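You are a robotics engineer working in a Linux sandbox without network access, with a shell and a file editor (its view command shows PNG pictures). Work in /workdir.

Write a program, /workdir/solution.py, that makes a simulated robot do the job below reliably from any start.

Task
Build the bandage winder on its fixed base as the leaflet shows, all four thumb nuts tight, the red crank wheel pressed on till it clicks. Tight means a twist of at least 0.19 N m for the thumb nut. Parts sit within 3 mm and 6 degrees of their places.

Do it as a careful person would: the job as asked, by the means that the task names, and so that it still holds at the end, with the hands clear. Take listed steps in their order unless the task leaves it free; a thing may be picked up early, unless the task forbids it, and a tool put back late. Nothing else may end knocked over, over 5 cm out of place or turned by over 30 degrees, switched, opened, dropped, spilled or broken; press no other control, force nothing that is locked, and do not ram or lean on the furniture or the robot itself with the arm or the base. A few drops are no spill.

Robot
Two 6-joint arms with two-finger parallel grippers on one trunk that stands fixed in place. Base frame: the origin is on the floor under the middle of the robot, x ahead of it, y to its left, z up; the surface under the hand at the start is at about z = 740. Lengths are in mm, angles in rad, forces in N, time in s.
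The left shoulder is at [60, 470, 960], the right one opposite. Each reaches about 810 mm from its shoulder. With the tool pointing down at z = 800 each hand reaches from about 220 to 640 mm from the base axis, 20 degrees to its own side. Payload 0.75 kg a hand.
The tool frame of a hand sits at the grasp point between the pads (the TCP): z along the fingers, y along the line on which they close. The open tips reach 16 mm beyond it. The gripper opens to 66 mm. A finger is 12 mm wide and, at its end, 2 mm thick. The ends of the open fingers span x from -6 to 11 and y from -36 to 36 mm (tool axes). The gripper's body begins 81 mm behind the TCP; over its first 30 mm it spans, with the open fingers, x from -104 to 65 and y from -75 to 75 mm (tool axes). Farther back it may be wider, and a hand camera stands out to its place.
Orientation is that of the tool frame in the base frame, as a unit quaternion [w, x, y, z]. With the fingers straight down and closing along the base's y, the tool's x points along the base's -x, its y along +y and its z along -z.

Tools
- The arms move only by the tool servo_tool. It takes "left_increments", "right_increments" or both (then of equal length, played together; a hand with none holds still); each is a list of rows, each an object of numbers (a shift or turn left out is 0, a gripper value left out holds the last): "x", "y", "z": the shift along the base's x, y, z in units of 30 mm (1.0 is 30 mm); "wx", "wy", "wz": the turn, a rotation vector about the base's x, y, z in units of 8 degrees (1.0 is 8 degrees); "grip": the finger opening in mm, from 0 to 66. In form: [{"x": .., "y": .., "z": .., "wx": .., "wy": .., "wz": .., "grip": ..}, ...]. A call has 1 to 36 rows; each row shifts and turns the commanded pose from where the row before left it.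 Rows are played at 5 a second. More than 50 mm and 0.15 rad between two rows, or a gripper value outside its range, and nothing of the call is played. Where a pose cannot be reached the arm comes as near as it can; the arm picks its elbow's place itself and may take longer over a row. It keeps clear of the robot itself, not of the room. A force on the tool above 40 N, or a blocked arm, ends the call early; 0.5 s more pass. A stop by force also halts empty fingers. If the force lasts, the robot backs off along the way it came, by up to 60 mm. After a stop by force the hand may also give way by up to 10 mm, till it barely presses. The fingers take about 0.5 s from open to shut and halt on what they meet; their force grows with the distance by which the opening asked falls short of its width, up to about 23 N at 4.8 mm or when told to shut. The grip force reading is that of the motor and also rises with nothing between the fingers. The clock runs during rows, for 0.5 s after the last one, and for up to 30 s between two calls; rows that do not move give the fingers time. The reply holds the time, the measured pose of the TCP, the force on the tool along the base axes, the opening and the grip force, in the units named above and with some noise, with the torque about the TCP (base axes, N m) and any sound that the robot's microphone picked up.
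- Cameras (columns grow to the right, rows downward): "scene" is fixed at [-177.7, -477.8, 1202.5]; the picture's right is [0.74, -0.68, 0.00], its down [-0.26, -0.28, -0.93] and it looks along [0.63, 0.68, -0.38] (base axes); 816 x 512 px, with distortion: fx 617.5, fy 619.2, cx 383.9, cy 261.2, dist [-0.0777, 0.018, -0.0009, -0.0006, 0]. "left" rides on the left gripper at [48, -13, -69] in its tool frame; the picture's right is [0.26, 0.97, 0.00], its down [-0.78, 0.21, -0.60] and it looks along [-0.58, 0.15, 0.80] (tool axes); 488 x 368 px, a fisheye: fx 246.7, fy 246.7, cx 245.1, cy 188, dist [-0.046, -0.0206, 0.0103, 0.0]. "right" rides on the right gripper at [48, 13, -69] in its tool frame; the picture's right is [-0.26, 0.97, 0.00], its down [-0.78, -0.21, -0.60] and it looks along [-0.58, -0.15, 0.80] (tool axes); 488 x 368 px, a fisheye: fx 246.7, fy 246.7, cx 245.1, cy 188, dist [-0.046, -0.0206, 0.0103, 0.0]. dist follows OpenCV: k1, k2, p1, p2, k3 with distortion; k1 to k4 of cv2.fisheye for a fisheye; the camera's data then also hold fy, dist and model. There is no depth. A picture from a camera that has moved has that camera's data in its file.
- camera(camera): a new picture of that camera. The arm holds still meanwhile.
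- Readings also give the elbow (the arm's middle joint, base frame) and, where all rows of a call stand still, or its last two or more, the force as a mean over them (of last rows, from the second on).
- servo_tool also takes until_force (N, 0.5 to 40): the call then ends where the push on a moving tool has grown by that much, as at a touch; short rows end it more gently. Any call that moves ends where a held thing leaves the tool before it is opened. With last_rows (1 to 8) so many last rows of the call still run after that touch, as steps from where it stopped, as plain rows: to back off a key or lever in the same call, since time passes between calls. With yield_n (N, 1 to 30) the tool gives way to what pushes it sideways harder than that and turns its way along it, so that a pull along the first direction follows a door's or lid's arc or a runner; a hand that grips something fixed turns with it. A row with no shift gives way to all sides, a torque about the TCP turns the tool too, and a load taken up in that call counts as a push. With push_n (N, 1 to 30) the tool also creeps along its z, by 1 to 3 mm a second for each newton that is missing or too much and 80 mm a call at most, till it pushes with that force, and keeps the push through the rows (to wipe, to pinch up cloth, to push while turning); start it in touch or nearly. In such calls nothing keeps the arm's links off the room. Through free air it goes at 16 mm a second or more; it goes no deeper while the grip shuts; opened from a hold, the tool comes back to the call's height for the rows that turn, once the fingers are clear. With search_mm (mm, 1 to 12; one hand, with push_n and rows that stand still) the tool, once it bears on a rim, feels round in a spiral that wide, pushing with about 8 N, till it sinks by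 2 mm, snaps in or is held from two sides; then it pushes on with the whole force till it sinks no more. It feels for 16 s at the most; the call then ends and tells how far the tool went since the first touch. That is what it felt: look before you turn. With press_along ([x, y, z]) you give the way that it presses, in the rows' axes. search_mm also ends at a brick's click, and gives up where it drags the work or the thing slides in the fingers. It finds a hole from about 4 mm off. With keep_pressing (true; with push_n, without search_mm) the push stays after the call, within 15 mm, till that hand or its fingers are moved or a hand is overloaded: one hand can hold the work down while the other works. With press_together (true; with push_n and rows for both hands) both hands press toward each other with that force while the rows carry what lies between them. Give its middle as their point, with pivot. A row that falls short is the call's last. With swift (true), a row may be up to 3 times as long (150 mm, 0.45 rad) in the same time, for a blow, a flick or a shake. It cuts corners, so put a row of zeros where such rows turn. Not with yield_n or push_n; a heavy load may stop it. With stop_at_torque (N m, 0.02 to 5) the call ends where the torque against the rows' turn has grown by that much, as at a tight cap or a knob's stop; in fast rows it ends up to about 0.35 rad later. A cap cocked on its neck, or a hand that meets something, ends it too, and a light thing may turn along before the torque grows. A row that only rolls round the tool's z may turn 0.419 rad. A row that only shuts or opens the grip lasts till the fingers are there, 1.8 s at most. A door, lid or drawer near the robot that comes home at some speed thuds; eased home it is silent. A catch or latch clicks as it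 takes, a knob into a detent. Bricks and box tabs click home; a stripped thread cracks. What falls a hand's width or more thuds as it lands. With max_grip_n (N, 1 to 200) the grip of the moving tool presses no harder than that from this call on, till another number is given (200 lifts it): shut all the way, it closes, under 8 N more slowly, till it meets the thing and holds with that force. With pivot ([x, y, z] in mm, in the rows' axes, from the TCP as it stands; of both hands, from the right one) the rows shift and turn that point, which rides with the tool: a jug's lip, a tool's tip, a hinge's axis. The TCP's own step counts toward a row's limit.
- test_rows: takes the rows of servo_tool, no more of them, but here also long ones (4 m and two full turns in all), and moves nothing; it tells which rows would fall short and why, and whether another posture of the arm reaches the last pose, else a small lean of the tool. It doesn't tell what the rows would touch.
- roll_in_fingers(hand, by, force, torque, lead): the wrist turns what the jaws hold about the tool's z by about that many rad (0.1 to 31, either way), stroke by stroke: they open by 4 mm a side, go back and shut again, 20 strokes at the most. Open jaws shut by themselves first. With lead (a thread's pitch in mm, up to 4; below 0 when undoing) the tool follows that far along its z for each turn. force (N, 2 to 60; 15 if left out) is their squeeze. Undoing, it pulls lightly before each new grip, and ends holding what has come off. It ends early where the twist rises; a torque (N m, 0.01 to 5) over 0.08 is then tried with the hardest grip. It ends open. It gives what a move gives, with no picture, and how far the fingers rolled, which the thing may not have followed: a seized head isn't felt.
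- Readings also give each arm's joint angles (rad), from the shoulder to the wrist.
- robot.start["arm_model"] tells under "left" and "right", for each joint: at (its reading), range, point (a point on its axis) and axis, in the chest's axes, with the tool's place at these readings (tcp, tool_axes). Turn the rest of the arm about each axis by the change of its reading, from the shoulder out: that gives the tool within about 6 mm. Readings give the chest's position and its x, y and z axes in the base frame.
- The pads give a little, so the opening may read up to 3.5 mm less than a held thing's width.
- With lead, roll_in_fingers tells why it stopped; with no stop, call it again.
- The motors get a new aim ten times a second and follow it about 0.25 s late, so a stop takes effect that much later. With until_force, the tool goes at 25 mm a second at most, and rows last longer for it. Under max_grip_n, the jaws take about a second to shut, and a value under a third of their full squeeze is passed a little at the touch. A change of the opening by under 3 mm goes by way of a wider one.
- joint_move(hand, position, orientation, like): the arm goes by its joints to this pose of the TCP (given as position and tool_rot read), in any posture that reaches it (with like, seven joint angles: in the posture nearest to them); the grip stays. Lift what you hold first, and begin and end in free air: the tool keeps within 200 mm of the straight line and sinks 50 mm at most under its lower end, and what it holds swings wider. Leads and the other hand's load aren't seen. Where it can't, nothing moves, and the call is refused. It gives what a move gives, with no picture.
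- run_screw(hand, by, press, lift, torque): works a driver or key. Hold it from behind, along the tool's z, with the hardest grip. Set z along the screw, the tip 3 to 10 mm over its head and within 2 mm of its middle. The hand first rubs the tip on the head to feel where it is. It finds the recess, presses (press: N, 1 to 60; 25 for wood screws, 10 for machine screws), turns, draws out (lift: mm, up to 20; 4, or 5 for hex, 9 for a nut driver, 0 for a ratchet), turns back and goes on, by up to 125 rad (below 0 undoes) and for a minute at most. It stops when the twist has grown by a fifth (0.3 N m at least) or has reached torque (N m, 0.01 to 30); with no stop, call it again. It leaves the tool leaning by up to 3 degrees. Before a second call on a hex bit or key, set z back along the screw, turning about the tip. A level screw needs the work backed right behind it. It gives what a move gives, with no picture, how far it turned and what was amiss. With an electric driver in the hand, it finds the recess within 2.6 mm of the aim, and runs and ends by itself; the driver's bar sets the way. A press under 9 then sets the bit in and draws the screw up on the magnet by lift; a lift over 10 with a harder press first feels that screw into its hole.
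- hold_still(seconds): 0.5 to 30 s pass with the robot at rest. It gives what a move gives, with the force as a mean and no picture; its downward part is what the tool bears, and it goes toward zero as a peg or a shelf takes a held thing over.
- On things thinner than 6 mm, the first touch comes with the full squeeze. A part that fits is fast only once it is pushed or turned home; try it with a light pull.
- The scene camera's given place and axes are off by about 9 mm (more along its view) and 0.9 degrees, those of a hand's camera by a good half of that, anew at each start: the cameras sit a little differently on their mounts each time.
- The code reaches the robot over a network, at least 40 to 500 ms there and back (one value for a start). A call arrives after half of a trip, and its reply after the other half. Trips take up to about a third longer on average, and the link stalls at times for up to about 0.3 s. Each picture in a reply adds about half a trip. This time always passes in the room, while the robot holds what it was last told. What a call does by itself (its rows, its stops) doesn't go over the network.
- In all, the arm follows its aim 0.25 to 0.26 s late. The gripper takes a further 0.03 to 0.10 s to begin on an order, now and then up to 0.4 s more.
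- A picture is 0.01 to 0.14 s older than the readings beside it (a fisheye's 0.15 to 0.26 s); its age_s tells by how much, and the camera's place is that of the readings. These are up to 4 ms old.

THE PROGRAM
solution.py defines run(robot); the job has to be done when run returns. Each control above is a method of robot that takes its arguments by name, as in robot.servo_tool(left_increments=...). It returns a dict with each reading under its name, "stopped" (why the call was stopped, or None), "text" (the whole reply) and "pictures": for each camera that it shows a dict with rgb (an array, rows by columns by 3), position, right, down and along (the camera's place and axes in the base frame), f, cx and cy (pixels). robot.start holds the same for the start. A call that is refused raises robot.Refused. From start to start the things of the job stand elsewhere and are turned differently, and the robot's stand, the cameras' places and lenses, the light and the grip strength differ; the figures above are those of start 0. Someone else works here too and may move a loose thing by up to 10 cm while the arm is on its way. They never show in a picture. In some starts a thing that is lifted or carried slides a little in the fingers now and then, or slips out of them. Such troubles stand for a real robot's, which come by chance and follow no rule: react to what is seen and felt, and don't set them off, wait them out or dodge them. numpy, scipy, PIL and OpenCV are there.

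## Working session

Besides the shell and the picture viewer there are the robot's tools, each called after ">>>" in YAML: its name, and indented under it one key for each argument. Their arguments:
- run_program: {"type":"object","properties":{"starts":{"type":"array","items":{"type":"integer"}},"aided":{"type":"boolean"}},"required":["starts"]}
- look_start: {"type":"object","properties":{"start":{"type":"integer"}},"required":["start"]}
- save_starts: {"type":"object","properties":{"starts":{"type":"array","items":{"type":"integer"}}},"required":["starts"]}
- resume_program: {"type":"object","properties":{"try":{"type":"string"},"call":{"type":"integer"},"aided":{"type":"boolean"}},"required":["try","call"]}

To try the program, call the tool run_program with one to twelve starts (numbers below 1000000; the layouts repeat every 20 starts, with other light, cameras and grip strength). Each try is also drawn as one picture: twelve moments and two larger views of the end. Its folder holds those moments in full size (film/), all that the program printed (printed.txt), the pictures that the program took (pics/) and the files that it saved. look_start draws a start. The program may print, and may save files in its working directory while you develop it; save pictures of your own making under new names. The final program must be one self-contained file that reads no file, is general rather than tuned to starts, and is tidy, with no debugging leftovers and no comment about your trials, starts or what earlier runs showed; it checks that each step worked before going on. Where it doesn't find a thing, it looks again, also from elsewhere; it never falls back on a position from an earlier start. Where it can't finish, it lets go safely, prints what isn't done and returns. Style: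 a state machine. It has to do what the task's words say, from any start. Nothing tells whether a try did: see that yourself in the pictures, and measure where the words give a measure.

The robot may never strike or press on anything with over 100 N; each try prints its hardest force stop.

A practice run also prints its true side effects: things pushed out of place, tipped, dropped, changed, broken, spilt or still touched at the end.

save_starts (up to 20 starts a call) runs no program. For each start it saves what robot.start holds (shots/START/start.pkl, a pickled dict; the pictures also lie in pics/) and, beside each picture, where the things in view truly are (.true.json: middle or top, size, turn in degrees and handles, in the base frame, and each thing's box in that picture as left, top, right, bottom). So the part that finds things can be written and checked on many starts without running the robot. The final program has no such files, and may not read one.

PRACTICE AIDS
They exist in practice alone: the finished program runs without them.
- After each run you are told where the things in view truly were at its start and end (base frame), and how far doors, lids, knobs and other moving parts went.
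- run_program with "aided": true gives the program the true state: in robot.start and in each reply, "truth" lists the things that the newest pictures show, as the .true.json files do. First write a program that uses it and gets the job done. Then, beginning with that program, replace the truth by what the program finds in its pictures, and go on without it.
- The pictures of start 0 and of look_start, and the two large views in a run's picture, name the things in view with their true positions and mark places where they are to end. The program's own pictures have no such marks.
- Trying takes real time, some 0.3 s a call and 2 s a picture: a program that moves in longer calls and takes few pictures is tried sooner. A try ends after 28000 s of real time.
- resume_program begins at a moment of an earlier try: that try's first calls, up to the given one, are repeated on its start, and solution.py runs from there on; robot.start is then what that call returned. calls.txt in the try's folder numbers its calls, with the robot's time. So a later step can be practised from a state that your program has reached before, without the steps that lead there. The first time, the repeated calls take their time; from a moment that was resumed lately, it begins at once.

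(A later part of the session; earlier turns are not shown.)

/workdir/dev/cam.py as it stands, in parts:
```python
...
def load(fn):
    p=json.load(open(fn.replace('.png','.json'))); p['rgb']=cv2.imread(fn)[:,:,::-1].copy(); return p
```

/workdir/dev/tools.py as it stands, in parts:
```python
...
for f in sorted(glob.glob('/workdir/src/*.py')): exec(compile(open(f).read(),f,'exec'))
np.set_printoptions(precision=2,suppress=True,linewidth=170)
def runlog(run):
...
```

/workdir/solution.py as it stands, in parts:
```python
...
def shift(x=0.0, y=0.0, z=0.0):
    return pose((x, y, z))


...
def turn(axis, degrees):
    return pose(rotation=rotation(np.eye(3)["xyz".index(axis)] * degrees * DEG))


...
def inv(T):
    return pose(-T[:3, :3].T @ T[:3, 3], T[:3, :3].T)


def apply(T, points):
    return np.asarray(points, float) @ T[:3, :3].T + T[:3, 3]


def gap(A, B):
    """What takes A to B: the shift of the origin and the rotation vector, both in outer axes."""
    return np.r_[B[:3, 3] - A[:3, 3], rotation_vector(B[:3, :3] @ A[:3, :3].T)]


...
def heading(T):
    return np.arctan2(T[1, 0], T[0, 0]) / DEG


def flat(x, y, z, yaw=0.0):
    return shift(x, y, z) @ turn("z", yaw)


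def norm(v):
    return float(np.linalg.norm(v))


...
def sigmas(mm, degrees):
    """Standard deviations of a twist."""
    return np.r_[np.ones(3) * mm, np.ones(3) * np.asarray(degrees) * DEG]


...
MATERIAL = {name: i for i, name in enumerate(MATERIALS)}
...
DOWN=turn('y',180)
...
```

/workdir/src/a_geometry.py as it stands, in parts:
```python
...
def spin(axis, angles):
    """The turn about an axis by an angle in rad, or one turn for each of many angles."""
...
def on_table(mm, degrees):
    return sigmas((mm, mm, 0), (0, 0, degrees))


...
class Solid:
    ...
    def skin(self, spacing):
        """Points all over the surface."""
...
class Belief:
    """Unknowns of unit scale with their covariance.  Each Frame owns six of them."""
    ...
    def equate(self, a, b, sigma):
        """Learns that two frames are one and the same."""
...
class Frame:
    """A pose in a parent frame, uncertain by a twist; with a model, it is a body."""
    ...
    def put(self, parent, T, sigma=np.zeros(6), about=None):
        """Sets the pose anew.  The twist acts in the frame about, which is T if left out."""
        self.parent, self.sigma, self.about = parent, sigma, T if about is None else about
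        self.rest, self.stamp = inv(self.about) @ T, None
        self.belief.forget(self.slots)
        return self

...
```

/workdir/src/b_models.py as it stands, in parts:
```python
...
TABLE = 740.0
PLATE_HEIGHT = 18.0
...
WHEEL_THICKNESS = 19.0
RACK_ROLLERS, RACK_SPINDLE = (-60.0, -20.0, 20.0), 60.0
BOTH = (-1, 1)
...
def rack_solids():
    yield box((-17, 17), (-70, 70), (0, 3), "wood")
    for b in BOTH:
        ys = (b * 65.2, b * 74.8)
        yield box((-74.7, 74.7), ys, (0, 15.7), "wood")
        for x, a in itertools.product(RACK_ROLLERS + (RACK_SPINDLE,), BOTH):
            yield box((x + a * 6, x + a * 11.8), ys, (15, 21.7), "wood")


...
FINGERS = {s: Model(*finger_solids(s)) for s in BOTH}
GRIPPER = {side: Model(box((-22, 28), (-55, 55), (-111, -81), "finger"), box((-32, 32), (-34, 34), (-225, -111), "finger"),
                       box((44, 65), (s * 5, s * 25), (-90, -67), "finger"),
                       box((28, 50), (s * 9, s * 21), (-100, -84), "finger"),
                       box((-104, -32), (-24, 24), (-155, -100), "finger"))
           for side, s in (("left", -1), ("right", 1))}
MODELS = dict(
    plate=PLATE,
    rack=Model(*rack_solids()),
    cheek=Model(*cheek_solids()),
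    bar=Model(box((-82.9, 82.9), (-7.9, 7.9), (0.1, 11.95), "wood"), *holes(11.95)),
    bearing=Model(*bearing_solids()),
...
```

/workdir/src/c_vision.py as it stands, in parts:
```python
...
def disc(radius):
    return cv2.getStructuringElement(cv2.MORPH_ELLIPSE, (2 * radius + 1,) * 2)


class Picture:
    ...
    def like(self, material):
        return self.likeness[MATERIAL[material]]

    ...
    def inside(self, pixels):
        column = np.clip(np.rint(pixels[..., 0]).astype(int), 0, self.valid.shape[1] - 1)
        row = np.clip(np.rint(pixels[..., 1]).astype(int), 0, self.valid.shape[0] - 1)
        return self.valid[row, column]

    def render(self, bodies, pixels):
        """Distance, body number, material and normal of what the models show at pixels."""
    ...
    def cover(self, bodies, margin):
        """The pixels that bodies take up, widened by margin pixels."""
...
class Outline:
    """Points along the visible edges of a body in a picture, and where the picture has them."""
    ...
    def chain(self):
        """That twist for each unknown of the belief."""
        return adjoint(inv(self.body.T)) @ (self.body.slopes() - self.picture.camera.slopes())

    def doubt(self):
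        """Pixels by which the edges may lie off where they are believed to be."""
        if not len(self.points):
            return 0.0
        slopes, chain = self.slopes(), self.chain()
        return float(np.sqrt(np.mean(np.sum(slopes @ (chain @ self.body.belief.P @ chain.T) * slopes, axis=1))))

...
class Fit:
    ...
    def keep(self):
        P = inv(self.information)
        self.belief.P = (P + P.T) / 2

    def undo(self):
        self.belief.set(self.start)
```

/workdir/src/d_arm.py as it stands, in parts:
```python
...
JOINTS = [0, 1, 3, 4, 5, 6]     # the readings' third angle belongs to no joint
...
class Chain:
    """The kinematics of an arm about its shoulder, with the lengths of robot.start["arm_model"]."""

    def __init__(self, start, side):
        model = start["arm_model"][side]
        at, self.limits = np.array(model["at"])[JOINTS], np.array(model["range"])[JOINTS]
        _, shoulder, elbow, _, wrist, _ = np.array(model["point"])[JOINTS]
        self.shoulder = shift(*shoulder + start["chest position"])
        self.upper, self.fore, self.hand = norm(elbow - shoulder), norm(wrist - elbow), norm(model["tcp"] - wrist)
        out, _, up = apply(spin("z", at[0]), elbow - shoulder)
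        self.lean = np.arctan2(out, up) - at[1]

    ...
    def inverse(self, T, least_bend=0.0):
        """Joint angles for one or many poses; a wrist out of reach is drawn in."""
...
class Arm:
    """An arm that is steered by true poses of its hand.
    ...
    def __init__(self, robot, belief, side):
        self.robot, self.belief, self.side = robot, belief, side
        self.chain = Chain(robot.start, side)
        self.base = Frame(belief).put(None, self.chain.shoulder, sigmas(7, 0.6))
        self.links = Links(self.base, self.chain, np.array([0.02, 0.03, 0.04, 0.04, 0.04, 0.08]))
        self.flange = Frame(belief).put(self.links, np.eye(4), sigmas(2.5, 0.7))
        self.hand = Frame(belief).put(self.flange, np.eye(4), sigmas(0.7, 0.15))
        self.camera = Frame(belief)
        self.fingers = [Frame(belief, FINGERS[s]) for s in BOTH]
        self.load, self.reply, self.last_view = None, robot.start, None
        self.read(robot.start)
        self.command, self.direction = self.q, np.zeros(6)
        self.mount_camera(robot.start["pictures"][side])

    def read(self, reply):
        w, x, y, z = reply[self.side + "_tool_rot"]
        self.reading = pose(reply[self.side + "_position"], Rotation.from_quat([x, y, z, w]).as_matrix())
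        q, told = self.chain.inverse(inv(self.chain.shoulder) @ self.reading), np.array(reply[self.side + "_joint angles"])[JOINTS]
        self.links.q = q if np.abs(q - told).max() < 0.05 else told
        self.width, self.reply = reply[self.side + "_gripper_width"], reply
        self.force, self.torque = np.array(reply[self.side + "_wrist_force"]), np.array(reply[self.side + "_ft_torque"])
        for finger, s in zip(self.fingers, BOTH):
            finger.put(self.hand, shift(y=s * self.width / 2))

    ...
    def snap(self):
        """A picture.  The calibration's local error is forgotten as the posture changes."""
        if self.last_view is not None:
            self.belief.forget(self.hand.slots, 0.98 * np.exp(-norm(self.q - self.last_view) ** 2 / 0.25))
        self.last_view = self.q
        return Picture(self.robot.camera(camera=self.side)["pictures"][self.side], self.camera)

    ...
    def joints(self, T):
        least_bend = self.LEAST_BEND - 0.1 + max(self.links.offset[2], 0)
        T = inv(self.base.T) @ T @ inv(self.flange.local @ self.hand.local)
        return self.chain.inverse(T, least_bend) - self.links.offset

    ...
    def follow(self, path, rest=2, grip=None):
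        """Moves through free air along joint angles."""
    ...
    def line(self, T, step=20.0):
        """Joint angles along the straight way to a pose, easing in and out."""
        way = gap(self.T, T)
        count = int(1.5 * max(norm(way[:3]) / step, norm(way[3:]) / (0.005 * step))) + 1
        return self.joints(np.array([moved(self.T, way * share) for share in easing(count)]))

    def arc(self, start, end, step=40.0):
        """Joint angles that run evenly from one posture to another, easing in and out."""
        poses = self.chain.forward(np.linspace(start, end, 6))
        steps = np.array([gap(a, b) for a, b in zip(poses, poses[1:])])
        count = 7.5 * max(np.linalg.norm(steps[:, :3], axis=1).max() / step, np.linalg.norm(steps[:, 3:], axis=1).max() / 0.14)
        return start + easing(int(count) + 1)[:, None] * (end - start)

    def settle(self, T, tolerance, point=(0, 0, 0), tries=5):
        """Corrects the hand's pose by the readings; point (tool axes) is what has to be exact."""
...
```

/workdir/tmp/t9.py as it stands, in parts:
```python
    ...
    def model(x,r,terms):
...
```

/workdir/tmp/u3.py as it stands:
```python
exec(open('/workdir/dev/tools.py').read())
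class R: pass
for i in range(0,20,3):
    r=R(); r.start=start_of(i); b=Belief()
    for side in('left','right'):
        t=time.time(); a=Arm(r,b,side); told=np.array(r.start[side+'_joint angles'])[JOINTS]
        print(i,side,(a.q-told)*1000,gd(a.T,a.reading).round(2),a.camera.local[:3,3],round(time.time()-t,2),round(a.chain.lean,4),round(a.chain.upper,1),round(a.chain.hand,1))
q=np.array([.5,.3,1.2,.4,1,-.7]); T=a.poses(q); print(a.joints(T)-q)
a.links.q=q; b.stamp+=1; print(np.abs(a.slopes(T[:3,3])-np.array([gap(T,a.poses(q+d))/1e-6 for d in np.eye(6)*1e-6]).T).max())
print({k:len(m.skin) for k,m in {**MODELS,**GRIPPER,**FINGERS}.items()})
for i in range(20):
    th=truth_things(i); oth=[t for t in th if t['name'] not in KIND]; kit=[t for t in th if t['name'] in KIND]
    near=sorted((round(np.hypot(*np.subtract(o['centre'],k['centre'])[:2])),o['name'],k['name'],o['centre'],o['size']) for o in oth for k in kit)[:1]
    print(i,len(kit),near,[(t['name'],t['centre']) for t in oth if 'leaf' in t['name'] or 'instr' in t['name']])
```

```bash
cd /workdir && python - <<'E'
s=open('src/d_arm.py').read()
s=s.replace('''    """The kinematics of an arm about its shoulder, with the lengths of robot.start["arm_model"]."""''','''    """The kinematics of an arm about its shoulder, from robot.start["arm_model"].

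    Both arms count their angles as the left one does; the joints that are mirrored have even ranges.
    """''')
s=s.replace('''        out, _, up = apply(spin("z", at[0]), elbow - shoulder)''','''        out, _, up = apply(spin("z", -at[0] * model["axis"][0][2]), elbow - shoulder)''')
s=s.replace('''        q, told = self.chain.inverse(inv(self.chain.shoulder) @ self.reading), np.array(reply[self.side + "_joint angles"])[JOINTS]
        self.links.q = q if np.abs(q - told).max() < 0.05 else told
''','''        self.links.q = self.chain.inverse(inv(self.chain.shoulder) @ self.reading)
''')
open('src/d_arm.py','w').write(s)
E
cat > src/e_world.py <<'E'


# ---------------------------------------------------------------------------------------------
# The things on the table: finding them and keeping track of them
# ---------------------------------------------------------------------------------------------
KIT = dict(plate=1, rack=1, cheek=2, roller=3, bearing=2, spindle=1, bar=2, nut=4, wheel=1)
# How a thing is found: its material, the heights at which that shows, the height of its origin,
# the turn after which its footprint repeats, and the turns that only a closer fit tells apart.
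SIGNS = dict(plate=("brown", (17,), PLATE_HEIGHT, 90, (0, 90, 180, 270)),
             rack=("wood", (3, 13), 0, 180, (0,)),
             cheek=("blue", (3, 20, 34), 0, 180, (0, 180)),
             bar=("wood", (2, 10), 0, 180, (0,)),
             bearing=("brass", (2, 7), 0, 1, (0, 30, 60, 90, 120, 150)),
             wheel=("red", (3, 16), 0, 1, (0, 60, 120, 180, 240, 300)),
             nut=("black", (3, 13), 0, 1, (0,)))
CELL = 2.0
AREA_X, AREA_Y = np.arange(180, 860, CELL), np.arange(-560, 660, CELL)


def cells(points):
    """Row and column of points in a map of the table."""
    return (np.clip(np.rint((points[..., 1] - AREA_Y[0]) / CELL), 0, len(AREA_Y) - 1).astype(int),
            np.clip(np.rint((points[..., 0] - AREA_X[0]) / CELL), 0, len(AREA_X) - 1).astype(int))


def fill(image, points, value):
    """Fills the convex hull of points (column, row)."""
    cv2.fillConvexPoly(image, cv2.convexHull(np.rint(points * 8).astype(np.int32)), value, shift=3)


def stencil(model, T, material, height):
    """A filter that answers 1 to the footprint of what has that material and reaches that height."""
    half = int(model.radius / CELL) + 8
    inner = np.zeros((2 * half + 1,) * 2, np.uint8)
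    for solid in model.solids:
        points = apply(T, solid.points)
        if solid.material == MATERIAL[material] and points[:, 2].max() >= height:
            fill(inner, points[:, :2] / CELL + half, 1)
    ring = cv2.dilate(inner, disc(6)) - cv2.dilate(inner, disc(2))
    return (inner / inner.sum() - ring / ring.sum()).astype(np.float32)


class Part(Frame):
    """state is "unseen", "loose", "held" or "mounted"."""

    def __init__(self, belief, kind):
        super().__init__(belief, MODELS[kind])
        self.kind, self.state = kind, "unseen"

    def lay(self, T, sigma):
        self.put(None, T, sigma, shift(*T[:3, 3]))
        self.state = "loose"


class Plan:
    """A picture laid flat on the table, to search for footprints in."""

    REACH = 340

    def __init__(self, picture):
        self.picture, self.levels = picture, {}
        x, y = picture.T[:2, 3]
        self.xs, self.ys = AREA_X[np.abs(AREA_X - x) < self.REACH], AREA_Y[np.abs(AREA_Y - y) < self.REACH]

    def read(self, image, height):
        if height not in self.levels:
            x, y = np.meshgrid(self.xs, self.ys)
            points = np.c_[x.ravel(), y.ravel(), np.full(x.size, TABLE + height)]
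            self.levels[height] = self.picture.pixels(points).reshape(*x.shape, 2)
        return self.picture.read(image.astype(np.float32), self.levels[height])

    def candidates(self, kind, free, most):
        """The likeliest poses of a kind of thing among the free pixels."""
        material, heights, level, period, _ = SIGNS[kind]
        shown = np.min([self.read(self.picture.like(material) * free, height) for height in heights], axis=0)
        yaws = np.arange(0, period, 6.0)
        filters = [stencil(MODELS[kind], flat(0, 0, level, yaw), material, max(heights)) for yaw in yaws]
        if shown.sum() < 0.4 * np.sum(filters[0] > 0):
            return
        scores = np.array([cv2.filter2D(shown, -1, f, borderType=cv2.BORDER_CONSTANT) for f in filters])
        for _ in range(most):
            turned, row, column = np.unravel_index(scores.argmax(), scores.shape)
            if scores[turned, row, column] < 0.4:
                return
            yield flat(self.xs[column], self.ys[row], TABLE + level, yaws[turned])
            scores[:, np.hypot(self.xs - self.xs[column], self.ys[:, None] - self.ys[row]) < 0.9 * MODELS[kind].radius * (0.35 if period > 1 else 1)] = 0


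class World:
    def __init__(self, robot):
        self.belief = Belief()
        self.arms = self.left, self.right = [Arm(robot, self.belief, side) for side in ("left", "right")]
        self.parts = [Part(self.belief, kind) for kind, count in KIT.items() for _ in range(count)]
        self.plate, self.rack = self.parts[:2]
        self.trial = Frame(self.belief)

    def of(self, kind, state):
        return [part for part in self.parts if part.kind == kind and part.state == state]

    def known(self):
        return [part for part in self.parts if part.state != "unseen"]

    def hiding(self, arm):
        other = self.left if arm is self.right else self.right
        return self.known() + arm.fingers + other.fingers + [other.body]

    def look(self, arm, search=True):
        """Takes a picture, and learns from it where the hand and the things are."""
        picture = arm.snap()
        if self.plate.state != "unseen" and Outline(picture, self.plate, arm.fingers).doubt() > 7:
            self.anchor(arm, picture)
        fit = self.track(arm, picture)
        if search:
            self.search(arm, picture)
        return fit

    def anchor(self, arm, picture):
        """Brings a hand that is badly known to terms with the plate."""
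        free = picture.valid & ~picture.cover(arm.fingers, 2)
        for T in Plan(picture).candidates("plate", free, 1):
            quarter = 90 * round((heading(self.plate.T) - heading(T)) / 90)
            self.trial.model = self.plate.model
            self.trial.put(picture.camera, inv(picture.T) @ T @ turn("z", quarter), sigmas(8, 4))
            fit = Fit(picture, [self.trial], arm.fingers, 16)
            if fit.shares[self.trial] < 0.4:
                return fit.undo()
            self.trial.put(picture.camera, self.trial.local)
            self.belief.equate(self.trial, self.plate, sigmas(2, 1))
            self.belief.P += 0

    def track(self, arm, picture):
        """Fits all known things; those that are plainly not where they were become unseen."""
        bodies, hiding = self.known(), self.hiding(arm)
        fit = Fit(picture, bodies, hiding)
        poor = [body for body in fit.outlines if fit.shares[body] < 0.3]
        if poor:
            fit.undo()
            for body in poor:
                if body.state == "loose" and body is not self.plate and self.gone(picture, body, hiding):
                    body.state = "unseen"
            fit = Fit(picture, [body for body in bodies if body not in poor], self.hiding(arm))
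        fit.keep()
        return fit

    @staticmethod
    def colour(picture, body, hiding):
        """The share of a body that is in view, and how much that looks as it should."""
        pixels = picture.pixels(apply(body.T, body.model.skin[::1 + len(body.model.skin) // 150]))
        _, owner, material, _ = picture.render([body] + [other for other in hiding if other is not body], pixels)
        shown = (owner == 0) & picture.inside(pixels)
        if not shown.any():
            return 0.0, 0.0
        column, row = np.rint(pixels[shown]).astype(int).T
        return shown.sum() / max(np.sum(picture.render([body], pixels)[1] == 0), 1), picture.likeness[material[shown], row, column].mean()

    def gone(self, picture, body, hiding):
        return self.colour(picture, body, hiding)[0] > 0.6 and norm(body.T[:3, 3] - picture.T[:3, 3]) < 380

    def search(self, arm, picture):
        """Looks for the things that are unseen."""
        plan = Plan(picture)
        for kind in SIGNS:
            wanted = len(self.of(kind, "unseen"))
            free = picture.valid & ~picture.cover(self.hiding(arm), 1) if wanted else None
            for T in plan.candidates(kind, free, wanted + 2) if wanted else ():
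                self.identify(arm, picture, kind, [T @ turn("z", yaw) for yaw in SIGNS[kind][4]], on_table(4, 12 if SIGNS[kind][3] == 1 else 4))
            if self.plate.state == "unseen":
                return
            if kind == "rack" and self.rack.state == "loose":
                self.search_rack(arm, picture)

    def search_rack(self, arm, picture):
        for kind, turns in (("roller", (0,)), ("spindle", (0, 180))):
            for x in RACK_NOTCHES:
                T = self.rack.T @ shift(x, 0, RACK_AXIS[kind])
                if all(norm(part.T[:3, 3] - T[:3, 3]) > 15 for part in self.known() if part is not self.rack):
                    self.identify(arm, picture, kind, [T @ turn("z", yaw) for yaw in turns], on_table(2.5, 1.5))

    def identify(self, arm, picture, kind, poses, sigma):
        """Takes the pose that fits best, if it fits well, as that of an unseen thing."""
        for part in self.of(kind, "unseen")[:1]:
            hiding, best = self.hiding(arm), []
            for T in poses:
                part.lay(T, sigma)
                fit = Fit(picture, [part], hiding, 10)
                best.append((fit.shares[part], part.T, *self.colour(picture, part, hiding)))
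                fit.undo()
            share, T, shown, colour = max(best, key=lambda result: result[0])
            note("identify", kind, [round(b[0], 2) for b in best], T[:2, 3].round(), round(shown, 2), round(colour, 2))
            if share > 0.5 and shown > 0.7 and colour > 0.5 and not self.overlaps(part, T):
                part.lay(T, on_table(25, 12))
                self.trial.put(picture.camera, inv(picture.T) @ T)
                self.belief.equate(part, self.trial, sigmas((2, 2, 30), (20, 20, 2)))
                Fit(picture, [part], hiding, 6).keep()
            else:
                part.state = "unseen"

    def overlaps(self, part, T):
        return any(norm(other.T[:3, 3] - T[:3, 3]) < 18 for other in self.known()
                   if other is not part and other is not self.rack)
E
python - <<'E'
s=open('/workdir/src/b_models.py').read()
s=s.replace("RACK_ROLLERS, RACK_SPINDLE = (-60.0, -20.0, 20.0), 60.0","RACK_NOTCHES, RACK_AXIS = (-60.0, -20.0, 20.0, 60.0), dict(roller=20.0, spindle=21.0)")
s=s.replace("RACK_ROLLERS + (RACK_SPINDLE,)","RACK_NOTCHES")
open('/workdir/src/b_models.py','w').write(s)
s=open('/workdir/src/d_arm.py').read()
s=s.replace("""        self.fingers = [Frame(belief, FINGERS[s]) for s in BOTH]
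""","""        self.body = Frame(belief, GRIPPER[side]).put(self.hand, np.eye(4))
        self.fingers = [Frame(belief, FINGERS[s]) for s in BOTH]
""")
open('/workdir/src/d_arm.py','w').write(s)
E
cat > dev/harness.py <<'E'


# ======================= development harness =======================
import pickle as _pk, io as _io, time as _time, os as _os, traceback as _tb
np.set_printoptions(precision=2, suppress=True, linewidth=200)
_notes = open('notes.txt', 'w') if globals().get('_LIVE', True) else None
class Logged:
    count = 0
    def __init__(s, robot):
        s.r = robot; s.start = robot.start; s.Refused = robot.Refused; s.f = open('log.pkl', 'wb'); _pk.dump(('start', {}, robot.start), s.f)
    def __getattr__(s, name):
        def call(**k):
            o = getattr(s.r, name)(**k); Logged.count += 1; _pk.dump((name, k, o), s.f); s.f.flush(); return o
        return call
def note(*a):
    t = ' '.join(str(round(float(x), 2)) if isinstance(x, (float, np.floating)) else str(x) for x in a)
    if _notes: _notes.write(f'[{Logged.count}] {t}\n'); _notes.flush()
    elif globals().get('VERBOSE'): print(t)
def _models(): return {**{('M', k): v for k, v in MODELS.items()}, **{('F', k): v for k, v in FINGERS.items()}, **{('G', k): v for k, v in GRIPPER.items()}}
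def dump_state(obj, fn):
    ids = {id(v): k for k, v in _models().items()}
    class P(_pk.Pickler):
        def persistent_id(s, o):
            if isinstance(o, Logged): return ('robot', 0)
            if isinstance(o, Model): return ids.get(id(o))
            if isinstance(o, type) and globals().get(o.__name__) is o and o.__module__ == Arm.__module__: return ('class', o.__name__)
        def reducer_override(s, o):
            if isinstance(o, dict) or isinstance(o, type) or type(o).__module__ != Arm.__module__ or not hasattr(o, '__dict__') or callable(o): return NotImplemented
            d = dict(o.__dict__)
            if 'reply' in d: d['reply'] = {k: v for k, v in d['reply'].items() if k != 'pictures'}
            return (object.__new__, (type(o),), d)
    with open(fn, 'wb') as f: P(f).dump(obj)
def load_state(fn, robot=None):
    class U(_pk.Unpickler):
        def persistent_load(s, k): return robot if k[0] == 'robot' else globals()[k[1]] if k[0] == 'class' else _models()[k]
    return U(open(fn, 'rb')).load()
E
cat > dev/x1.py <<'E'
def view(x,y,z,yaw=0,tilt=0): return flat(x,y,z,yaw)@turn('y',-tilt)@DOWN
SV=dict(left=[(380,230,980,-25,0),(320,400,960,10,0),(520,420,960,0,15),(530,200,950,-40,10),(310,130,960,-10,0)],
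        right=[(380,-70,980,35,0),(300,-110,960,-10,0),(500,-110,950,30,12),(510,-300,960,0,12),(310,-310,960,-10,0)])
def run(robot):
    r=Logged(robot); b=Belief(); L,R=Arm(r,b,'left'),Arm(r,b,'right')
    def go(a,T):
        q=a.joints(T); a.follow(a.arc(a.q,q),rest=3); note(a.side,'go',(a.q-q)*1000,gap(a.T,T)[:3])
    go(R,view(250,-400,1000,0))
    for a in (L,R):
        for v in SV[a.side]:
            go(a,view(*v)); r.camera(camera=a.side)
        if a is L: go(L,view(250,420,1000))
    rng=np.random.default_rng(0)
    for i in range(3):
        T=view(rng.uniform(350,500),rng.uniform(-300,-150),900,rng.uniform(-40,40),rng.uniform(0,25)); go(R,T)
        n=Logged.count; ok=R.settle(T,sigmas((.3,.3,1.5),.25)); note('settle',ok,Logged.count-n,gap(R.T,T)/sigmas(1,1))
        T=shift(z=-60)@T; R.follow(R.line(T)); note('down',gap(R.T,T)/sigmas(1,1))
E
cat > dev/mk.sh <<'E'
#!/bin/bash
cd /workdir && cat src/*.py dev/harness.py "$@" > solution.py && python -m py_compile solution.py
E
chmod +x dev/mk.sh; dev/mk.sh dev/x1.py
sed -i 's#^np.set_printoptions#_LIVE=False; exec(compile(open("/workdir/dev/harness.py").read(),"harness","exec"))\nnp.set_printoptions#' dev/tools.py; python tmp/u3.py | head -4
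```

```text
0 left [ 0.8  -0.34  0.3  -0.98 -0.22  0.63] [ 0.  0.  0. -0. -0.  0.] [ 45.95  -8.5  -64.45] 0.32 0.1962 305.9 199.7
0 right [-1951.43     2.14    -2.79    -0.2      2.55 -1941.29] [ 0.  0.  0.  0. -0. -0.] [ 45.13  12.9  -59.58] 0.32 0.1959 305.8 199.7
3 left [ 0.21  0.   -1.08 -1.01 -0.06  1.26] [ 0.  0. -0.  0.  0. -0.] [ 52.55 -16.86 -73.2 ] 0.3 0.1961 305.9 199.7
3 right [-1887.85     0.55     0.68     4.18    -0.4  -1885.91] [-0. -0.  0. -0.  0.  0.] [ 44.21  10.74 -70.98] 0.31 0.196 305.8 199.7
```

>>> run_program:
  starts: [0,1,2,3,4,5,6,7,8,9]
  aided: true

```text
start 0: the program ran to its end; ended at 72 s after 43 calls; force stops 0; side effects: none; picture: runs/007_start0/film.png
truly, at the start (base frame, mm): winder cheek middle [579.0, 133.0, 768.0], turned 4.0 degrees; brass bearing middle [460.0, 528.0, 750.0], turned 5.0 degrees; clamp bar middle [458.0, -147.0, 746.0], turned -112.0 degrees; winder cheek middle [405.0, -42.0, 768.0], turned -77.0 degrees; brass bearing middle [625.0, 318.0, 750.0], turned 18.0 degrees; clamp bar middle [358.0, 37.0, 746.0], turned 95.0 degrees; guide roller middle [347.0, 379.0, 760.0], turned 3.0 degrees; guide roller middle [387.0, 382.0, 760.0], turned 3.0 degrees; guide roller middle [427.0, 384.0, 760.0], turned 3.0 degrees; winder spindle middle [468.0, 376.0, 761.0], turned 3.0 degrees; thumb nut middle [527.0, -19.0, 748.0], turned -173.0 degrees; thumb nut middle [497.0, 29.0, 748.0], turned -110.0 degrees; thumb nut middle [377.0, -239.0, 748.0], turned -173.0 degrees; thumb nut middle [496.0, -222.0, 748.0], turned -153.0 degrees; crank wheel middle [278.0, 433.0, 762.0], turned -98.0 degrees; round face mask middle [425.0, -335.0, 767.0], turned 90.0 degrees
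truly, at the end (base frame, mm): winder cheek middle [579.0, 133.0, 768.0], turned 4.0 degrees; brass bearing middle [460.0, 528.0, 750.0], turned 5.0 degrees; clamp bar middle [458.0, -147.0, 746.0], turned -112.0 degrees; winder cheek middle [405.0, -42.0, 768.0], turned -77.0 degrees; brass bearing middle [625.0, 318.0, 750.0], turned 18.0 degrees; clamp bar middle [358.0, 37.0, 746.0], turned 95.0 degrees; guide roller middle [347.0, 379.0, 760.0], turned 3.0 degrees; guide roller middle [387.0, 382.0, 760.0], turned 3.0 degrees; guide roller middle [427.0, 384.0, 760.0], turned 3.0 degrees; winder spindle middle [468.0, 376.0, 761.0], turned 3.0 degrees; thumb nut middle [527.0, -19.0, 748.0], turned -173.0 degrees; thumb nut middle [497.0, 29.0, 748.0], turned -110.0 degrees; thumb nut middle [377.0, -239.0, 748.0], turned -173.0 degrees; thumb nut middle [496.0, -222.0, 748.0], turned -153.0 degrees; crank wheel middle [278.0, 433.0, 762.0], turned -98.0 degrees; round face mask middle [425.0, -335.0, 767.0], turned 90.0 degrees

start 1: the program ran to its end; ended at 69 s after 43 calls; force stops 0; side effects: none; picture: runs/007_start1/film.png
truly, at the start (base frame, mm): winder cheek middle [523.0, -33.0, 768.0], turned 71.0 degrees; brass bearing middle [379.0, 291.0, 750.0], turned -46.0 degrees; clamp bar middle [491.0, -152.0, 746.0], turned -85.0 degrees; winder cheek middle [472.0, -98.0, 768.0], turned -86.0 degrees; brass bearing middle [733.0, 336.0, 750.0], turned -84.0 degrees; clamp bar middle [590.0, -260.0, 746.0], turned 57.0 degrees; guide roller middle [480.0, 333.0, 760.0], turned 11.0 degrees; guide roller middle [519.0, 341.0, 760.0], turned 11.0 degrees; guide roller middle [559.0, 348.0, 760.0], turned 11.0 degrees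; winder spindle middle [600.0, 346.0, 761.0], turned 11.0 degrees; thumb nut middle [446.0, -293.0, 748.0], turned -47.0 degrees; thumb nut middle [474.0, -242.0, 748.0], turned 99.0 degrees; thumb nut middle [337.0, -153.0, 748.0], turned -103.0 degrees; thumb nut middle [322.0, 239.0, 748.0], turned 65.0 degrees; crank wheel middle [334.0, 491.0, 762.0], turned 118.0 degrees; solution cup middle [380.0, -385.0, 758.0], turned -90.0 degrees
truly, at the end (base frame, mm): winder cheek middle [523.0, -33.0, 768.0], turned 71.0 degrees; brass bearing middle [379.0, 291.0, 750.0], turned -46.0 degrees; clamp bar middle [491.0, -152.0, 746.0], turned -85.0 degrees; winder cheek middle [472.0, -98.0, 768.0], turned -86.0 degrees; brass bearing middle [733.0, 336.0, 750.0], turned -84.0 degrees; clamp bar middle [590.0, -260.0, 746.0], turned 57.0 degrees; guide roller middle [480.0, 333.0, 760.0], turned 11.0 degrees; guide roller middle [519.0, 341.0, 760.0], turned 11.0 degrees; guide roller middle [559.0, 348.0, 760.0], turned 11.0 degrees; winder spindle middle [600.0, 346.0, 761.0], turned 11.0 degrees; thumb nut middle [446.0, -293.0, 748.0], turned -47.0 degrees; thumb nut middle [474.0, -242.0, 748.0], turned 99.0 degrees; thumb nut middle [337.0, -153.0, 748.0], turned -103.0 degrees; thumb nut middle [322.0, 239.0, 748.0], turned 65.0 degrees; crank wheel middle [334.0, 491.0, 762.0], turned 118.0 degrees; round face mask middle [475.0, -385.0, 767.0], turned 90.0 degrees

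start 2: the program ran to its end; ended at 68 s after 43 calls; force stops 0; side effects: none; picture: runs/007_start2/film.png
truly, at the start (base frame, mm): winder cheek middle [295.0, 50.0, 768.0], turned -175.0 degrees; brass bearing middle [667.0, 287.0, 750.0], turned -175.0 degrees; clamp bar middle [599.0, -129.0, 746.0], turned -76.0 degrees; winder cheek middle [607.0, -314.0, 768.0], turned 98.0 degrees; brass bearing middle [284.0, 507.0, 750.0], turned 75.0 degrees; clamp bar middle [392.0, -240.0, 746.0], turned -74.0 degrees; guide roller middle [486.0, 339.0, 760.0], turned 4.0 degrees; guide roller middle [526.0, 342.0, 760.0], turned 4.0 degrees; guide roller middle [566.0, 345.0, 760.0], turned 4.0 degrees; winder spindle middle [607.0, 338.0, 761.0], turned 4.0 degrees; thumb nut middle [353.0, 21.0, 748.0], turned 82.0 degrees; thumb nut middle [631.0, -32.0, 748.0], turned 124.0 degrees; thumb nut middle [540.0, -63.0, 748.0], turned -17.0 degrees; thumb nut middle [344.0, -55.0, 748.0], turned -45.0 degrees; crank wheel middle [368.0, 241.0, 762.0], turned 32.0 degrees; notched rest middle [547.0, 343.0, 751.0], turned -86.0 degrees
truly, at the end (base frame, mm): winder cheek middle [295.0, 50.0, 768.0], turned -175.0 degrees; brass bearing middle [667.0, 287.0, 750.0], turned -175.0 degrees; clamp bar middle [599.0, -129.0, 746.0], turned -76.0 degrees; winder cheek middle [607.0, -314.0, 768.0], turned 98.0 degrees; brass bearing middle [284.0, 507.0, 750.0], turned 75.0 degrees; clamp bar middle [392.0, -240.0, 746.0], turned -74.0 degrees; guide roller middle [486.0, 339.0, 760.0], turned 4.0 degrees; guide roller middle [526.0, 342.0, 760.0], turned 4.0 degrees; guide roller middle [566.0, 345.0, 760.0], turned 4.0 degrees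; winder spindle middle [607.0, 338.0, 761.0], turned 4.0 degrees; thumb nut middle [353.0, 21.0, 748.0], turned 82.0 degrees; thumb nut middle [631.0, -32.0, 748.0], turned 124.0 degrees; thumb nut middle [540.0, -63.0, 748.0], turned -17.0 degrees; thumb nut middle [344.0, -55.0, 748.0], turned -45.0 degrees; crank wheel middle [368.0, 241.0, 762.0], turned 32.0 degrees; round face mask middle [475.0, -385.0, 767.0], turned 90.0 degrees

start 3: the program ran to its end; ended at 76 s after 43 calls; force stops 0; side effects: none; picture: runs/007_start3/film.png
truly, at the start (base frame, mm): winder cheek middle [582.0, 126.0, 768.0], turned -179.0 degrees; brass bearing middle [293.0, 140.0, 750.0], turned -139.0 degrees; clamp bar middle [453.0, -226.0, 746.0], turned -87.0 degrees; winder cheek middle [442.0, -151.0, 768.0], turned -107.0 degrees; brass bearing middle [402.0, -85.0, 750.0], turned 176.0 degrees; clamp bar middle [500.0, -282.0, 746.0], turned 84.0 degrees; guide roller middle [399.0, 315.0, 760.0], turned 0.0 degrees; guide roller middle [439.0, 315.0, 760.0], turned 0.0 degrees; guide roller middle [479.0, 315.0, 760.0], turned 0.0 degrees; winder spindle middle [519.0, 305.0, 761.0], turned 0.0 degrees; thumb nut middle [318.0, -103.0, 748.0], turned 166.0 degrees; thumb nut middle [434.0, -336.0, 748.0], turned 179.0 degrees; thumb nut middle [280.0, -236.0, 748.0], turned 44.0 degrees; thumb nut middle [332.0, -292.0, 748.0], turned -128.0 degrees; crank wheel middle [591.0, 310.0, 762.0], turned -2.0 degrees; notched rest middle [460.0, 315.0, 751.0], turned -90.0 degrees
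truly, at the end (base frame, mm): winder cheek middle [582.0, 126.0, 768.0], turned -179.0 degrees; brass bearing middle [293.0, 140.0, 750.0], turned -139.0 degrees; clamp bar middle [453.0, -226.0, 746.0], turned -87.0 degrees; winder cheek middle [442.0, -151.0, 768.0], turned -107.0 degrees; brass bearing middle [402.0, -85.0, 750.0], turned 176.0 degrees; clamp bar middle [500.0, -282.0, 746.0], turned 84.0 degrees; guide roller middle [399.0, 315.0, 760.0], turned 0.0 degrees; guide roller middle [439.0, 315.0, 760.0], turned 0.0 degrees; guide roller middle [479.0, 315.0, 760.0], turned 0.0 degrees; winder spindle middle [519.0, 305.0, 761.0], turned 0.0 degrees; thumb nut middle [318.0, -103.0, 748.0], turned 166.0 degrees; thumb nut middle [434.0, -336.0, 748.0], turned 179.0 degrees; thumb nut middle [280.0, -236.0, 748.0], turned 44.0 degrees; thumb nut middle [332.0, -292.0, 748.0], turned -128.0 degrees; crank wheel middle [591.0, 310.0, 762.0], turned -2.0 degrees; round face mask middle [425.0, -435.0, 767.0], turned 90.0 degrees

start 4: the program ran to its end; ended at 69 s after 43 calls; force stops 0; side effects: none; picture: runs/007_start4/film.png
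truly, at the start (base frame, mm): winder cheek middle [535.0, -59.0, 768.0], turned -104.0 degrees; brass bearing middle [369.0, 81.0, 750.0], turned 86.0 degrees; clamp bar middle [467.0, -141.0, 746.0], turned -97.0 degrees; winder cheek middle [636.0, -331.0, 768.0], turned -107.0 degrees; brass bearing middle [285.0, 116.0, 750.0], turned 141.0 degrees; clamp bar middle [320.0, -34.0, 746.0], turned -163.0 degrees; guide roller middle [493.0, 357.0, 760.0], turned -14.0 degrees; guide roller middle [532.0, 348.0, 760.0], turned -14.0 degrees; guide roller middle [571.0, 338.0, 760.0], turned -14.0 degrees; winder spindle middle [608.0, 319.0, 761.0], turned -14.0 degrees; thumb nut middle [313.0, -222.0, 748.0], turned -29.0 degrees; thumb nut middle [356.0, -375.0, 748.0], turned 43.0 degrees; thumb nut middle [405.0, -232.0, 748.0], turned -131.0 degrees; thumb nut middle [446.0, -337.0, 748.0], turned -23.0 degrees; crank wheel middle [317.0, 209.0, 762.0], turned 74.0 degrees; solution cup middle [380.0, -435.0, 758.0], turned -90.0 degrees
truly, at the end (base frame, mm): winder cheek middle [535.0, -59.0, 768.0], turned -104.0 degrees; brass bearing middle [369.0, 81.0, 750.0], turned 86.0 degrees; clamp bar middle [467.0, -141.0, 746.0], turned -97.0 degrees; winder cheek middle [636.0, -331.0, 768.0], turned -107.0 degrees; brass bearing middle [285.0, 116.0, 750.0], turned 141.0 degrees; clamp bar middle [320.0, -34.0, 746.0], turned -163.0 degrees; guide roller middle [493.0, 357.0, 760.0], turned -14.0 degrees; guide roller middle [532.0, 348.0, 760.0], turned -14.0 degrees; guide roller middle [571.0, 338.0, 760.0], turned -14.0 degrees; winder spindle middle [608.0, 319.0, 761.0], turned -14.0 degrees; thumb nut middle [313.0, -222.0, 748.0], turned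 -29.0 degrees; thumb nut middle [356.0, -375.0, 748.0], turned 43.0 degrees; thumb nut middle [405.0, -232.0, 748.0], turned -131.0 degrees; thumb nut middle [446.0, -337.0, 748.0], turned -23.0 degrees; crank wheel middle [317.0, 209.0, 762.0], turned 74.0 degrees; round face mask middle [475.0, -435.0, 767.0], turned 90.0 degrees

start 5: the program ran to its end; ended at 69 s after 43 calls; force stops 0; side effects: none; picture: runs/007_start5/film.png
truly, at the start (base frame, mm): winder cheek middle [519.0, 8.0, 768.0], turned 88.0 degrees; brass bearing middle [623.0, 250.0, 750.0], turned 14.0 degrees; clamp bar middle [517.0, -262.0, 746.0], turned -72.0 degrees; winder cheek middle [661.0, -158.0, 768.0], turned 95.0 degrees; brass bearing middle [295.0, 260.0, 750.0], turned 62.0 degrees; clamp bar middle [320.0, -240.0, 746.0], turned -152.0 degrees; guide roller middle [455.0, 370.0, 760.0], turned 2.0 degrees; guide roller middle [495.0, 371.0, 760.0], turned 2.0 degrees; guide roller middle [535.0, 372.0, 760.0], turned 2.0 degrees; winder spindle middle [576.0, 364.0, 761.0], turned 2.0 degrees; thumb nut middle [512.0, 260.0, 748.0], turned -63.0 degrees; thumb nut middle [399.0, -136.0, 748.0], turned 82.0 degrees; thumb nut middle [461.0, -147.0, 748.0], turned 75.0 degrees; thumb nut middle [497.0, -51.0, 748.0], turned -171.0 degrees; crank wheel middle [327.0, 80.0, 762.0], turned -61.0 degrees; solution cup middle [380.0, -385.0, 758.0], turned -90.0 degrees
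truly, at the end (base frame, mm): winder cheek middle [519.0, 8.0, 768.0], turned 88.0 degrees; brass bearing middle [623.0, 250.0, 750.0], turned 14.0 degrees; clamp bar middle [517.0, -262.0, 746.0], turned -72.0 degrees; winder cheek middle [661.0, -158.0, 768.0], turned 95.0 degrees; brass bearing middle [295.0, 260.0, 750.0], turned 62.0 degrees; clamp bar middle [320.0, -240.0, 746.0], turned -152.0 degrees; guide roller middle [455.0, 370.0, 760.0], turned 2.0 degrees; guide roller middle [495.0, 371.0, 760.0], turned 2.0 degrees; guide roller middle [535.0, 372.0, 760.0], turned 2.0 degrees; winder spindle middle [576.0, 364.0, 761.0], turned 2.0 degrees; thumb nut middle [512.0, 260.0, 748.0], turned -63.0 degrees; thumb nut middle [399.0, -136.0, 748.0], turned 82.0 degrees; thumb nut middle [461.0, -147.0, 748.0], turned 75.0 degrees; thumb nut middle [497.0, -51.0, 748.0], turned -171.0 degrees; crank wheel middle [327.0, 80.0, 762.0], turned -61.0 degrees; round face mask middle [475.0, -385.0, 767.0], turned 90.0 degrees

start 6: the program ran to its end; ended at 70 s after 40 calls; force stops 0; side effects: none; picture: runs/007_start6/film.png
truly, at the start (base frame, mm): winder cheek middle [387.0, -302.0, 768.0], turned -101.0 degrees; brass bearing middle [310.0, 202.0, 750.0], turned -175.0 degrees; clamp bar middle [569.0, -191.0, 746.0], turned -90.0 degrees; winder cheek middle [446.0, -47.0, 768.0], turned 111.0 degrees; brass bearing middle [617.0, 263.0, 750.0], turned -136.0 degrees; clamp bar middle [646.0, -51.0, 746.0], turned 157.0 degrees; guide roller middle [490.0, 387.0, 760.0], turned 17.0 degrees; guide roller middle [528.0, 399.0, 760.0], turned 17.0 degrees; guide roller middle [566.0, 411.0, 760.0], turned 17.0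 degrees; winder spindle middle [608.0, 413.0, 761.0], turned 17.0 degrees; thumb nut middle [352.0, 103.0, 748.0], turned 95.0 degrees; thumb nut middle [519.0, -298.0, 748.0], turned -50.0 degrees; thumb nut middle [410.0, -129.0, 748.0], turned -162.0 degrees; thumb nut middle [323.0, -181.0, 748.0], turned 54.0 degrees; crank wheel middle [365.0, 424.0, 762.0], turned 95.0 degrees; notched rest middle [548.0, 405.0, 751.0], turned -73.0 degrees
truly, at the end (base frame, mm): winder cheek middle [387.0, -302.0, 768.0], turned -101.0 degrees; brass bearing middle [310.0, 202.0, 750.0], turned -175.0 degrees; clamp bar middle [569.0, -191.0, 746.0], turned -90.0 degrees; winder cheek middle [446.0, -47.0, 768.0], turned 111.0 degrees; brass bearing middle [617.0, 263.0, 750.0], turned -136.0 degrees; clamp bar middle [646.0, -51.0, 746.0], turned 157.0 degrees; guide roller middle [490.0, 387.0, 760.0], turned 17.0 degrees; guide roller middle [528.0, 399.0, 760.0], turned 17.0 degrees; winder spindle middle [608.0, 413.0, 761.0], turned 17.0 degrees; thumb nut middle [352.0, 103.0, 748.0], turned 95.0 degrees; thumb nut middle [519.0, -298.0, 748.0], turned -50.0 degrees; thumb nut middle [410.0, -129.0, 748.0], turned -162.0 degrees; thumb nut middle [323.0, -181.0, 748.0], turned 54.0 degrees; crank wheel middle [365.0, 424.0, 762.0], turned 95.0 degrees; round face mask middle [475.0, -385.0, 767.0], turned 90.0 degrees; solution cup middle [380.0, -385.0, 758.0], turned -90.0 degrees

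start 7: the program ran to its end; ended at 73 s after 43 calls; force stops 0; side effects: none; picture: runs/007_start7/film.png
truly, at the start (base frame, mm): winder cheek middle [446.0, -76.0, 768.0], turned -96.0 degrees; brass bearing middle [288.0, 113.0, 750.0], turned 103.0 degrees; clamp bar middle [589.0, -2.0, 746.0], turned 95.0 degrees; winder cheek middle [597.0, -126.0, 768.0], turned -90.0 degrees; brass bearing middle [654.0, 206.0, 750.0], turned -123.0 degrees; clamp bar middle [456.0, -247.0, 746.0], turned 123.0 degrees; guide roller middle [494.0, 415.0, 760.0], turned -22.0 degrees; guide roller middle [532.0, 400.0, 760.0], turned -22.0 degrees; guide roller middle [569.0, 385.0, 760.0], turned -22.0 degrees; winder spindle middle [602.0, 361.0, 761.0], turned -22.0 degrees; thumb nut middle [642.0, 146.0, 748.0], turned 177.0 degrees; thumb nut middle [352.0, 93.0, 748.0], turned 176.0 degrees; thumb nut middle [285.0, -78.0, 748.0], turned 120.0 degrees; thumb nut middle [425.0, -147.0, 748.0], turned 74.0 degrees; crank wheel middle [309.0, 284.0, 762.0], turned 171.0 degrees; solution cup middle [380.0, -385.0, 758.0], turned -90.0 degrees
truly, at the end (base frame, mm): winder cheek middle [446.0, -76.0, 768.0], turned -96.0 degrees; brass bearing middle [288.0, 113.0, 750.0], turned 103.0 degrees; clamp bar middle [589.0, -2.0, 746.0], turned 95.0 degrees; winder cheek middle [597.0, -126.0, 768.0], turned -90.0 degrees; brass bearing middle [654.0, 206.0, 750.0], turned -123.0 degrees; clamp bar middle [456.0, -247.0, 746.0], turned 123.0 degrees; guide roller middle [494.0, 415.0, 760.0], turned -22.0 degrees; guide roller middle [532.0, 400.0, 760.0], turned -22.0 degrees; guide roller middle [569.0, 385.0, 760.0], turned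 -22.0 degrees; winder spindle middle [602.0, 361.0, 761.0], turned -22.0 degrees; thumb nut middle [642.0, 146.0, 748.0], turned 177.0 degrees; thumb nut middle [352.0, 93.0, 748.0], turned 176.0 degrees; thumb nut middle [285.0, -78.0, 748.0], turned 120.0 degrees; thumb nut middle [425.0, -147.0, 748.0], turned 74.0 degrees; crank wheel middle [309.0, 284.0, 762.0], turned 171.0 degrees; round face mask middle [475.0, -385.0, 767.0], turned 90.0 degrees

start 8: the program ran to its end; ended at 81 s after 43 calls; force stops 0; side effects: none; picture: runs/007_start8/film.png
truly, at the start (base frame, mm): winder cheek middle [509.0, -87.0, 768.0], turned -76.0 degrees; brass bearing middle [345.0, 300.0, 750.0], turned 17.0 degrees; clamp bar middle [687.0, 126.0, 746.0], turned 3.0 degrees; winder cheek middle [604.0, -161.0, 768.0], turned -104.0 degrees; brass bearing middle [464.0, 459.0, 750.0], turned 91.0 degrees; clamp bar middle [569.0, -325.0, 746.0], turned -115.0 degrees; guide roller middle [440.0, 350.0, 760.0], turned -8.0 degrees; guide roller middle [480.0, 345.0, 760.0], turned -8.0 degrees; guide roller middle [519.0, 339.0, 760.0], turned -8.0 degrees; winder spindle middle [557.0, 324.0, 761.0], turned -8.0 degrees; thumb nut middle [359.0, 96.0, 748.0], turned 105.0 degrees; thumb nut middle [356.0, 253.0, 748.0], turned 178.0 degrees; thumb nut middle [363.0, -23.0, 748.0], turned -13.0 degrees; thumb nut middle [415.0, -239.0, 748.0], turned -64.0 degrees; crank wheel middle [662.0, 264.0, 762.0], turned -123.0 degrees; notched rest middle [500.0, 342.0, 751.0], turned -98.0 degrees
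truly, at the end (base frame, mm): winder cheek middle [509.0, -87.0, 768.0], turned -76.0 degrees; brass bearing middle [345.0, 300.0, 750.0], turned 17.0 degrees; clamp bar middle [687.0, 126.0, 746.0], turned 3.0 degrees; winder cheek middle [604.0, -161.0, 768.0], turned -104.0 degrees; brass bearing middle [464.0, 459.0, 750.0], turned 91.0 degrees; clamp bar middle [569.0, -325.0, 746.0], turned -115.0 degrees; guide roller middle [440.0, 350.0, 760.0], turned -8.0 degrees; guide roller middle [480.0, 345.0, 760.0], turned -8.0 degrees; guide roller middle [519.0, 339.0, 760.0], turned -8.0 degrees; winder spindle middle [557.0, 324.0, 761.0], turned -8.0 degrees; thumb nut middle [359.0, 96.0, 748.0], turned 105.0 degrees; thumb nut middle [356.0, 253.0, 748.0], turned 178.0 degrees; thumb nut middle [363.0, -23.0, 748.0], turned -13.0 degrees; thumb nut middle [415.0, -239.0, 748.0], turned -64.0 degrees; crank wheel middle [662.0, 264.0, 762.0], turned -123.0 degrees; solution cup middle [430.0, -435.0, 758.0], turned -90.0 degrees

start 9: the program ran to its end; ended at 72 s after 41 calls; force stops 0; side effects: none; picture: runs/007_start9/film.png
truly, at the start (base frame, mm): winder cheek middle [506.0, -96.0, 768.0], turned -106.0 degrees; brass bearing middle [359.0, 8.0, 750.0], turned -20.0 degrees; clamp bar middle [327.0, -143.0, 746.0], turned -166.0 degrees; winder cheek middle [580.0, -180.0, 768.0], turned -75.0 degrees; brass bearing middle [318.0, 450.0, 750.0], turned 149.0 degrees; clamp bar middle [442.0, -320.0, 746.0], turned 48.0 degrees; guide roller middle [321.0, 309.0, 760.0], turned 7.0 degrees; guide roller middle [361.0, 314.0, 760.0], turned 7.0 degrees; guide roller middle [400.0, 319.0, 760.0], turned 7.0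 degrees; winder spindle middle [441.0, 314.0, 761.0], turned 7.0 degrees; thumb nut middle [371.0, 191.0, 748.0], turned 163.0 degrees; thumb nut middle [302.0, -6.0, 748.0], turned -73.0 degrees; thumb nut middle [318.0, -300.0, 748.0], turned 26.0 degrees; thumb nut middle [431.0, -176.0, 748.0], turned -153.0 degrees; crank wheel middle [398.0, 458.0, 762.0], turned -100.0 degrees; notched rest middle [381.0, 317.0, 751.0], turned -83.0 degrees
truly, at the end (base frame, mm): winder cheek middle [506.0, -96.0, 768.0], turned -106.0 degrees; brass bearing middle [359.0, 8.0, 750.0], turned -20.0 degrees; clamp bar middle [327.0, -143.0, 746.0], turned -166.0 degrees; winder cheek middle [580.0, -180.0, 768.0], turned -75.0 degrees; brass bearing middle [318.0, 450.0, 750.0], turned 149.0 degrees; clamp bar middle [442.0, -320.0, 746.0], turned 48.0 degrees; guide roller middle [321.0, 309.0, 760.0], turned 7.0 degrees; guide roller middle [361.0, 314.0, 760.0], turned 7.0 degrees; guide roller middle [400.0, 319.0, 760.0], turned 7.0 degrees; winder spindle middle [441.0, 314.0, 761.0], turned 7.0 degrees; thumb nut middle [371.0, 191.0, 748.0], turned 163.0 degrees; thumb nut middle [302.0, -6.0, 748.0], turned -73.0 degrees; thumb nut middle [318.0, -300.0, 748.0], turned 26.0 degrees; thumb nut middle [431.0, -176.0, 748.0], turned -153.0 degrees; crank wheel middle [398.0, 458.0, 762.0], turned -100.0 degrees; round face mask middle [475.0, -435.0, 767.0], turned 90.0 degrees
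```

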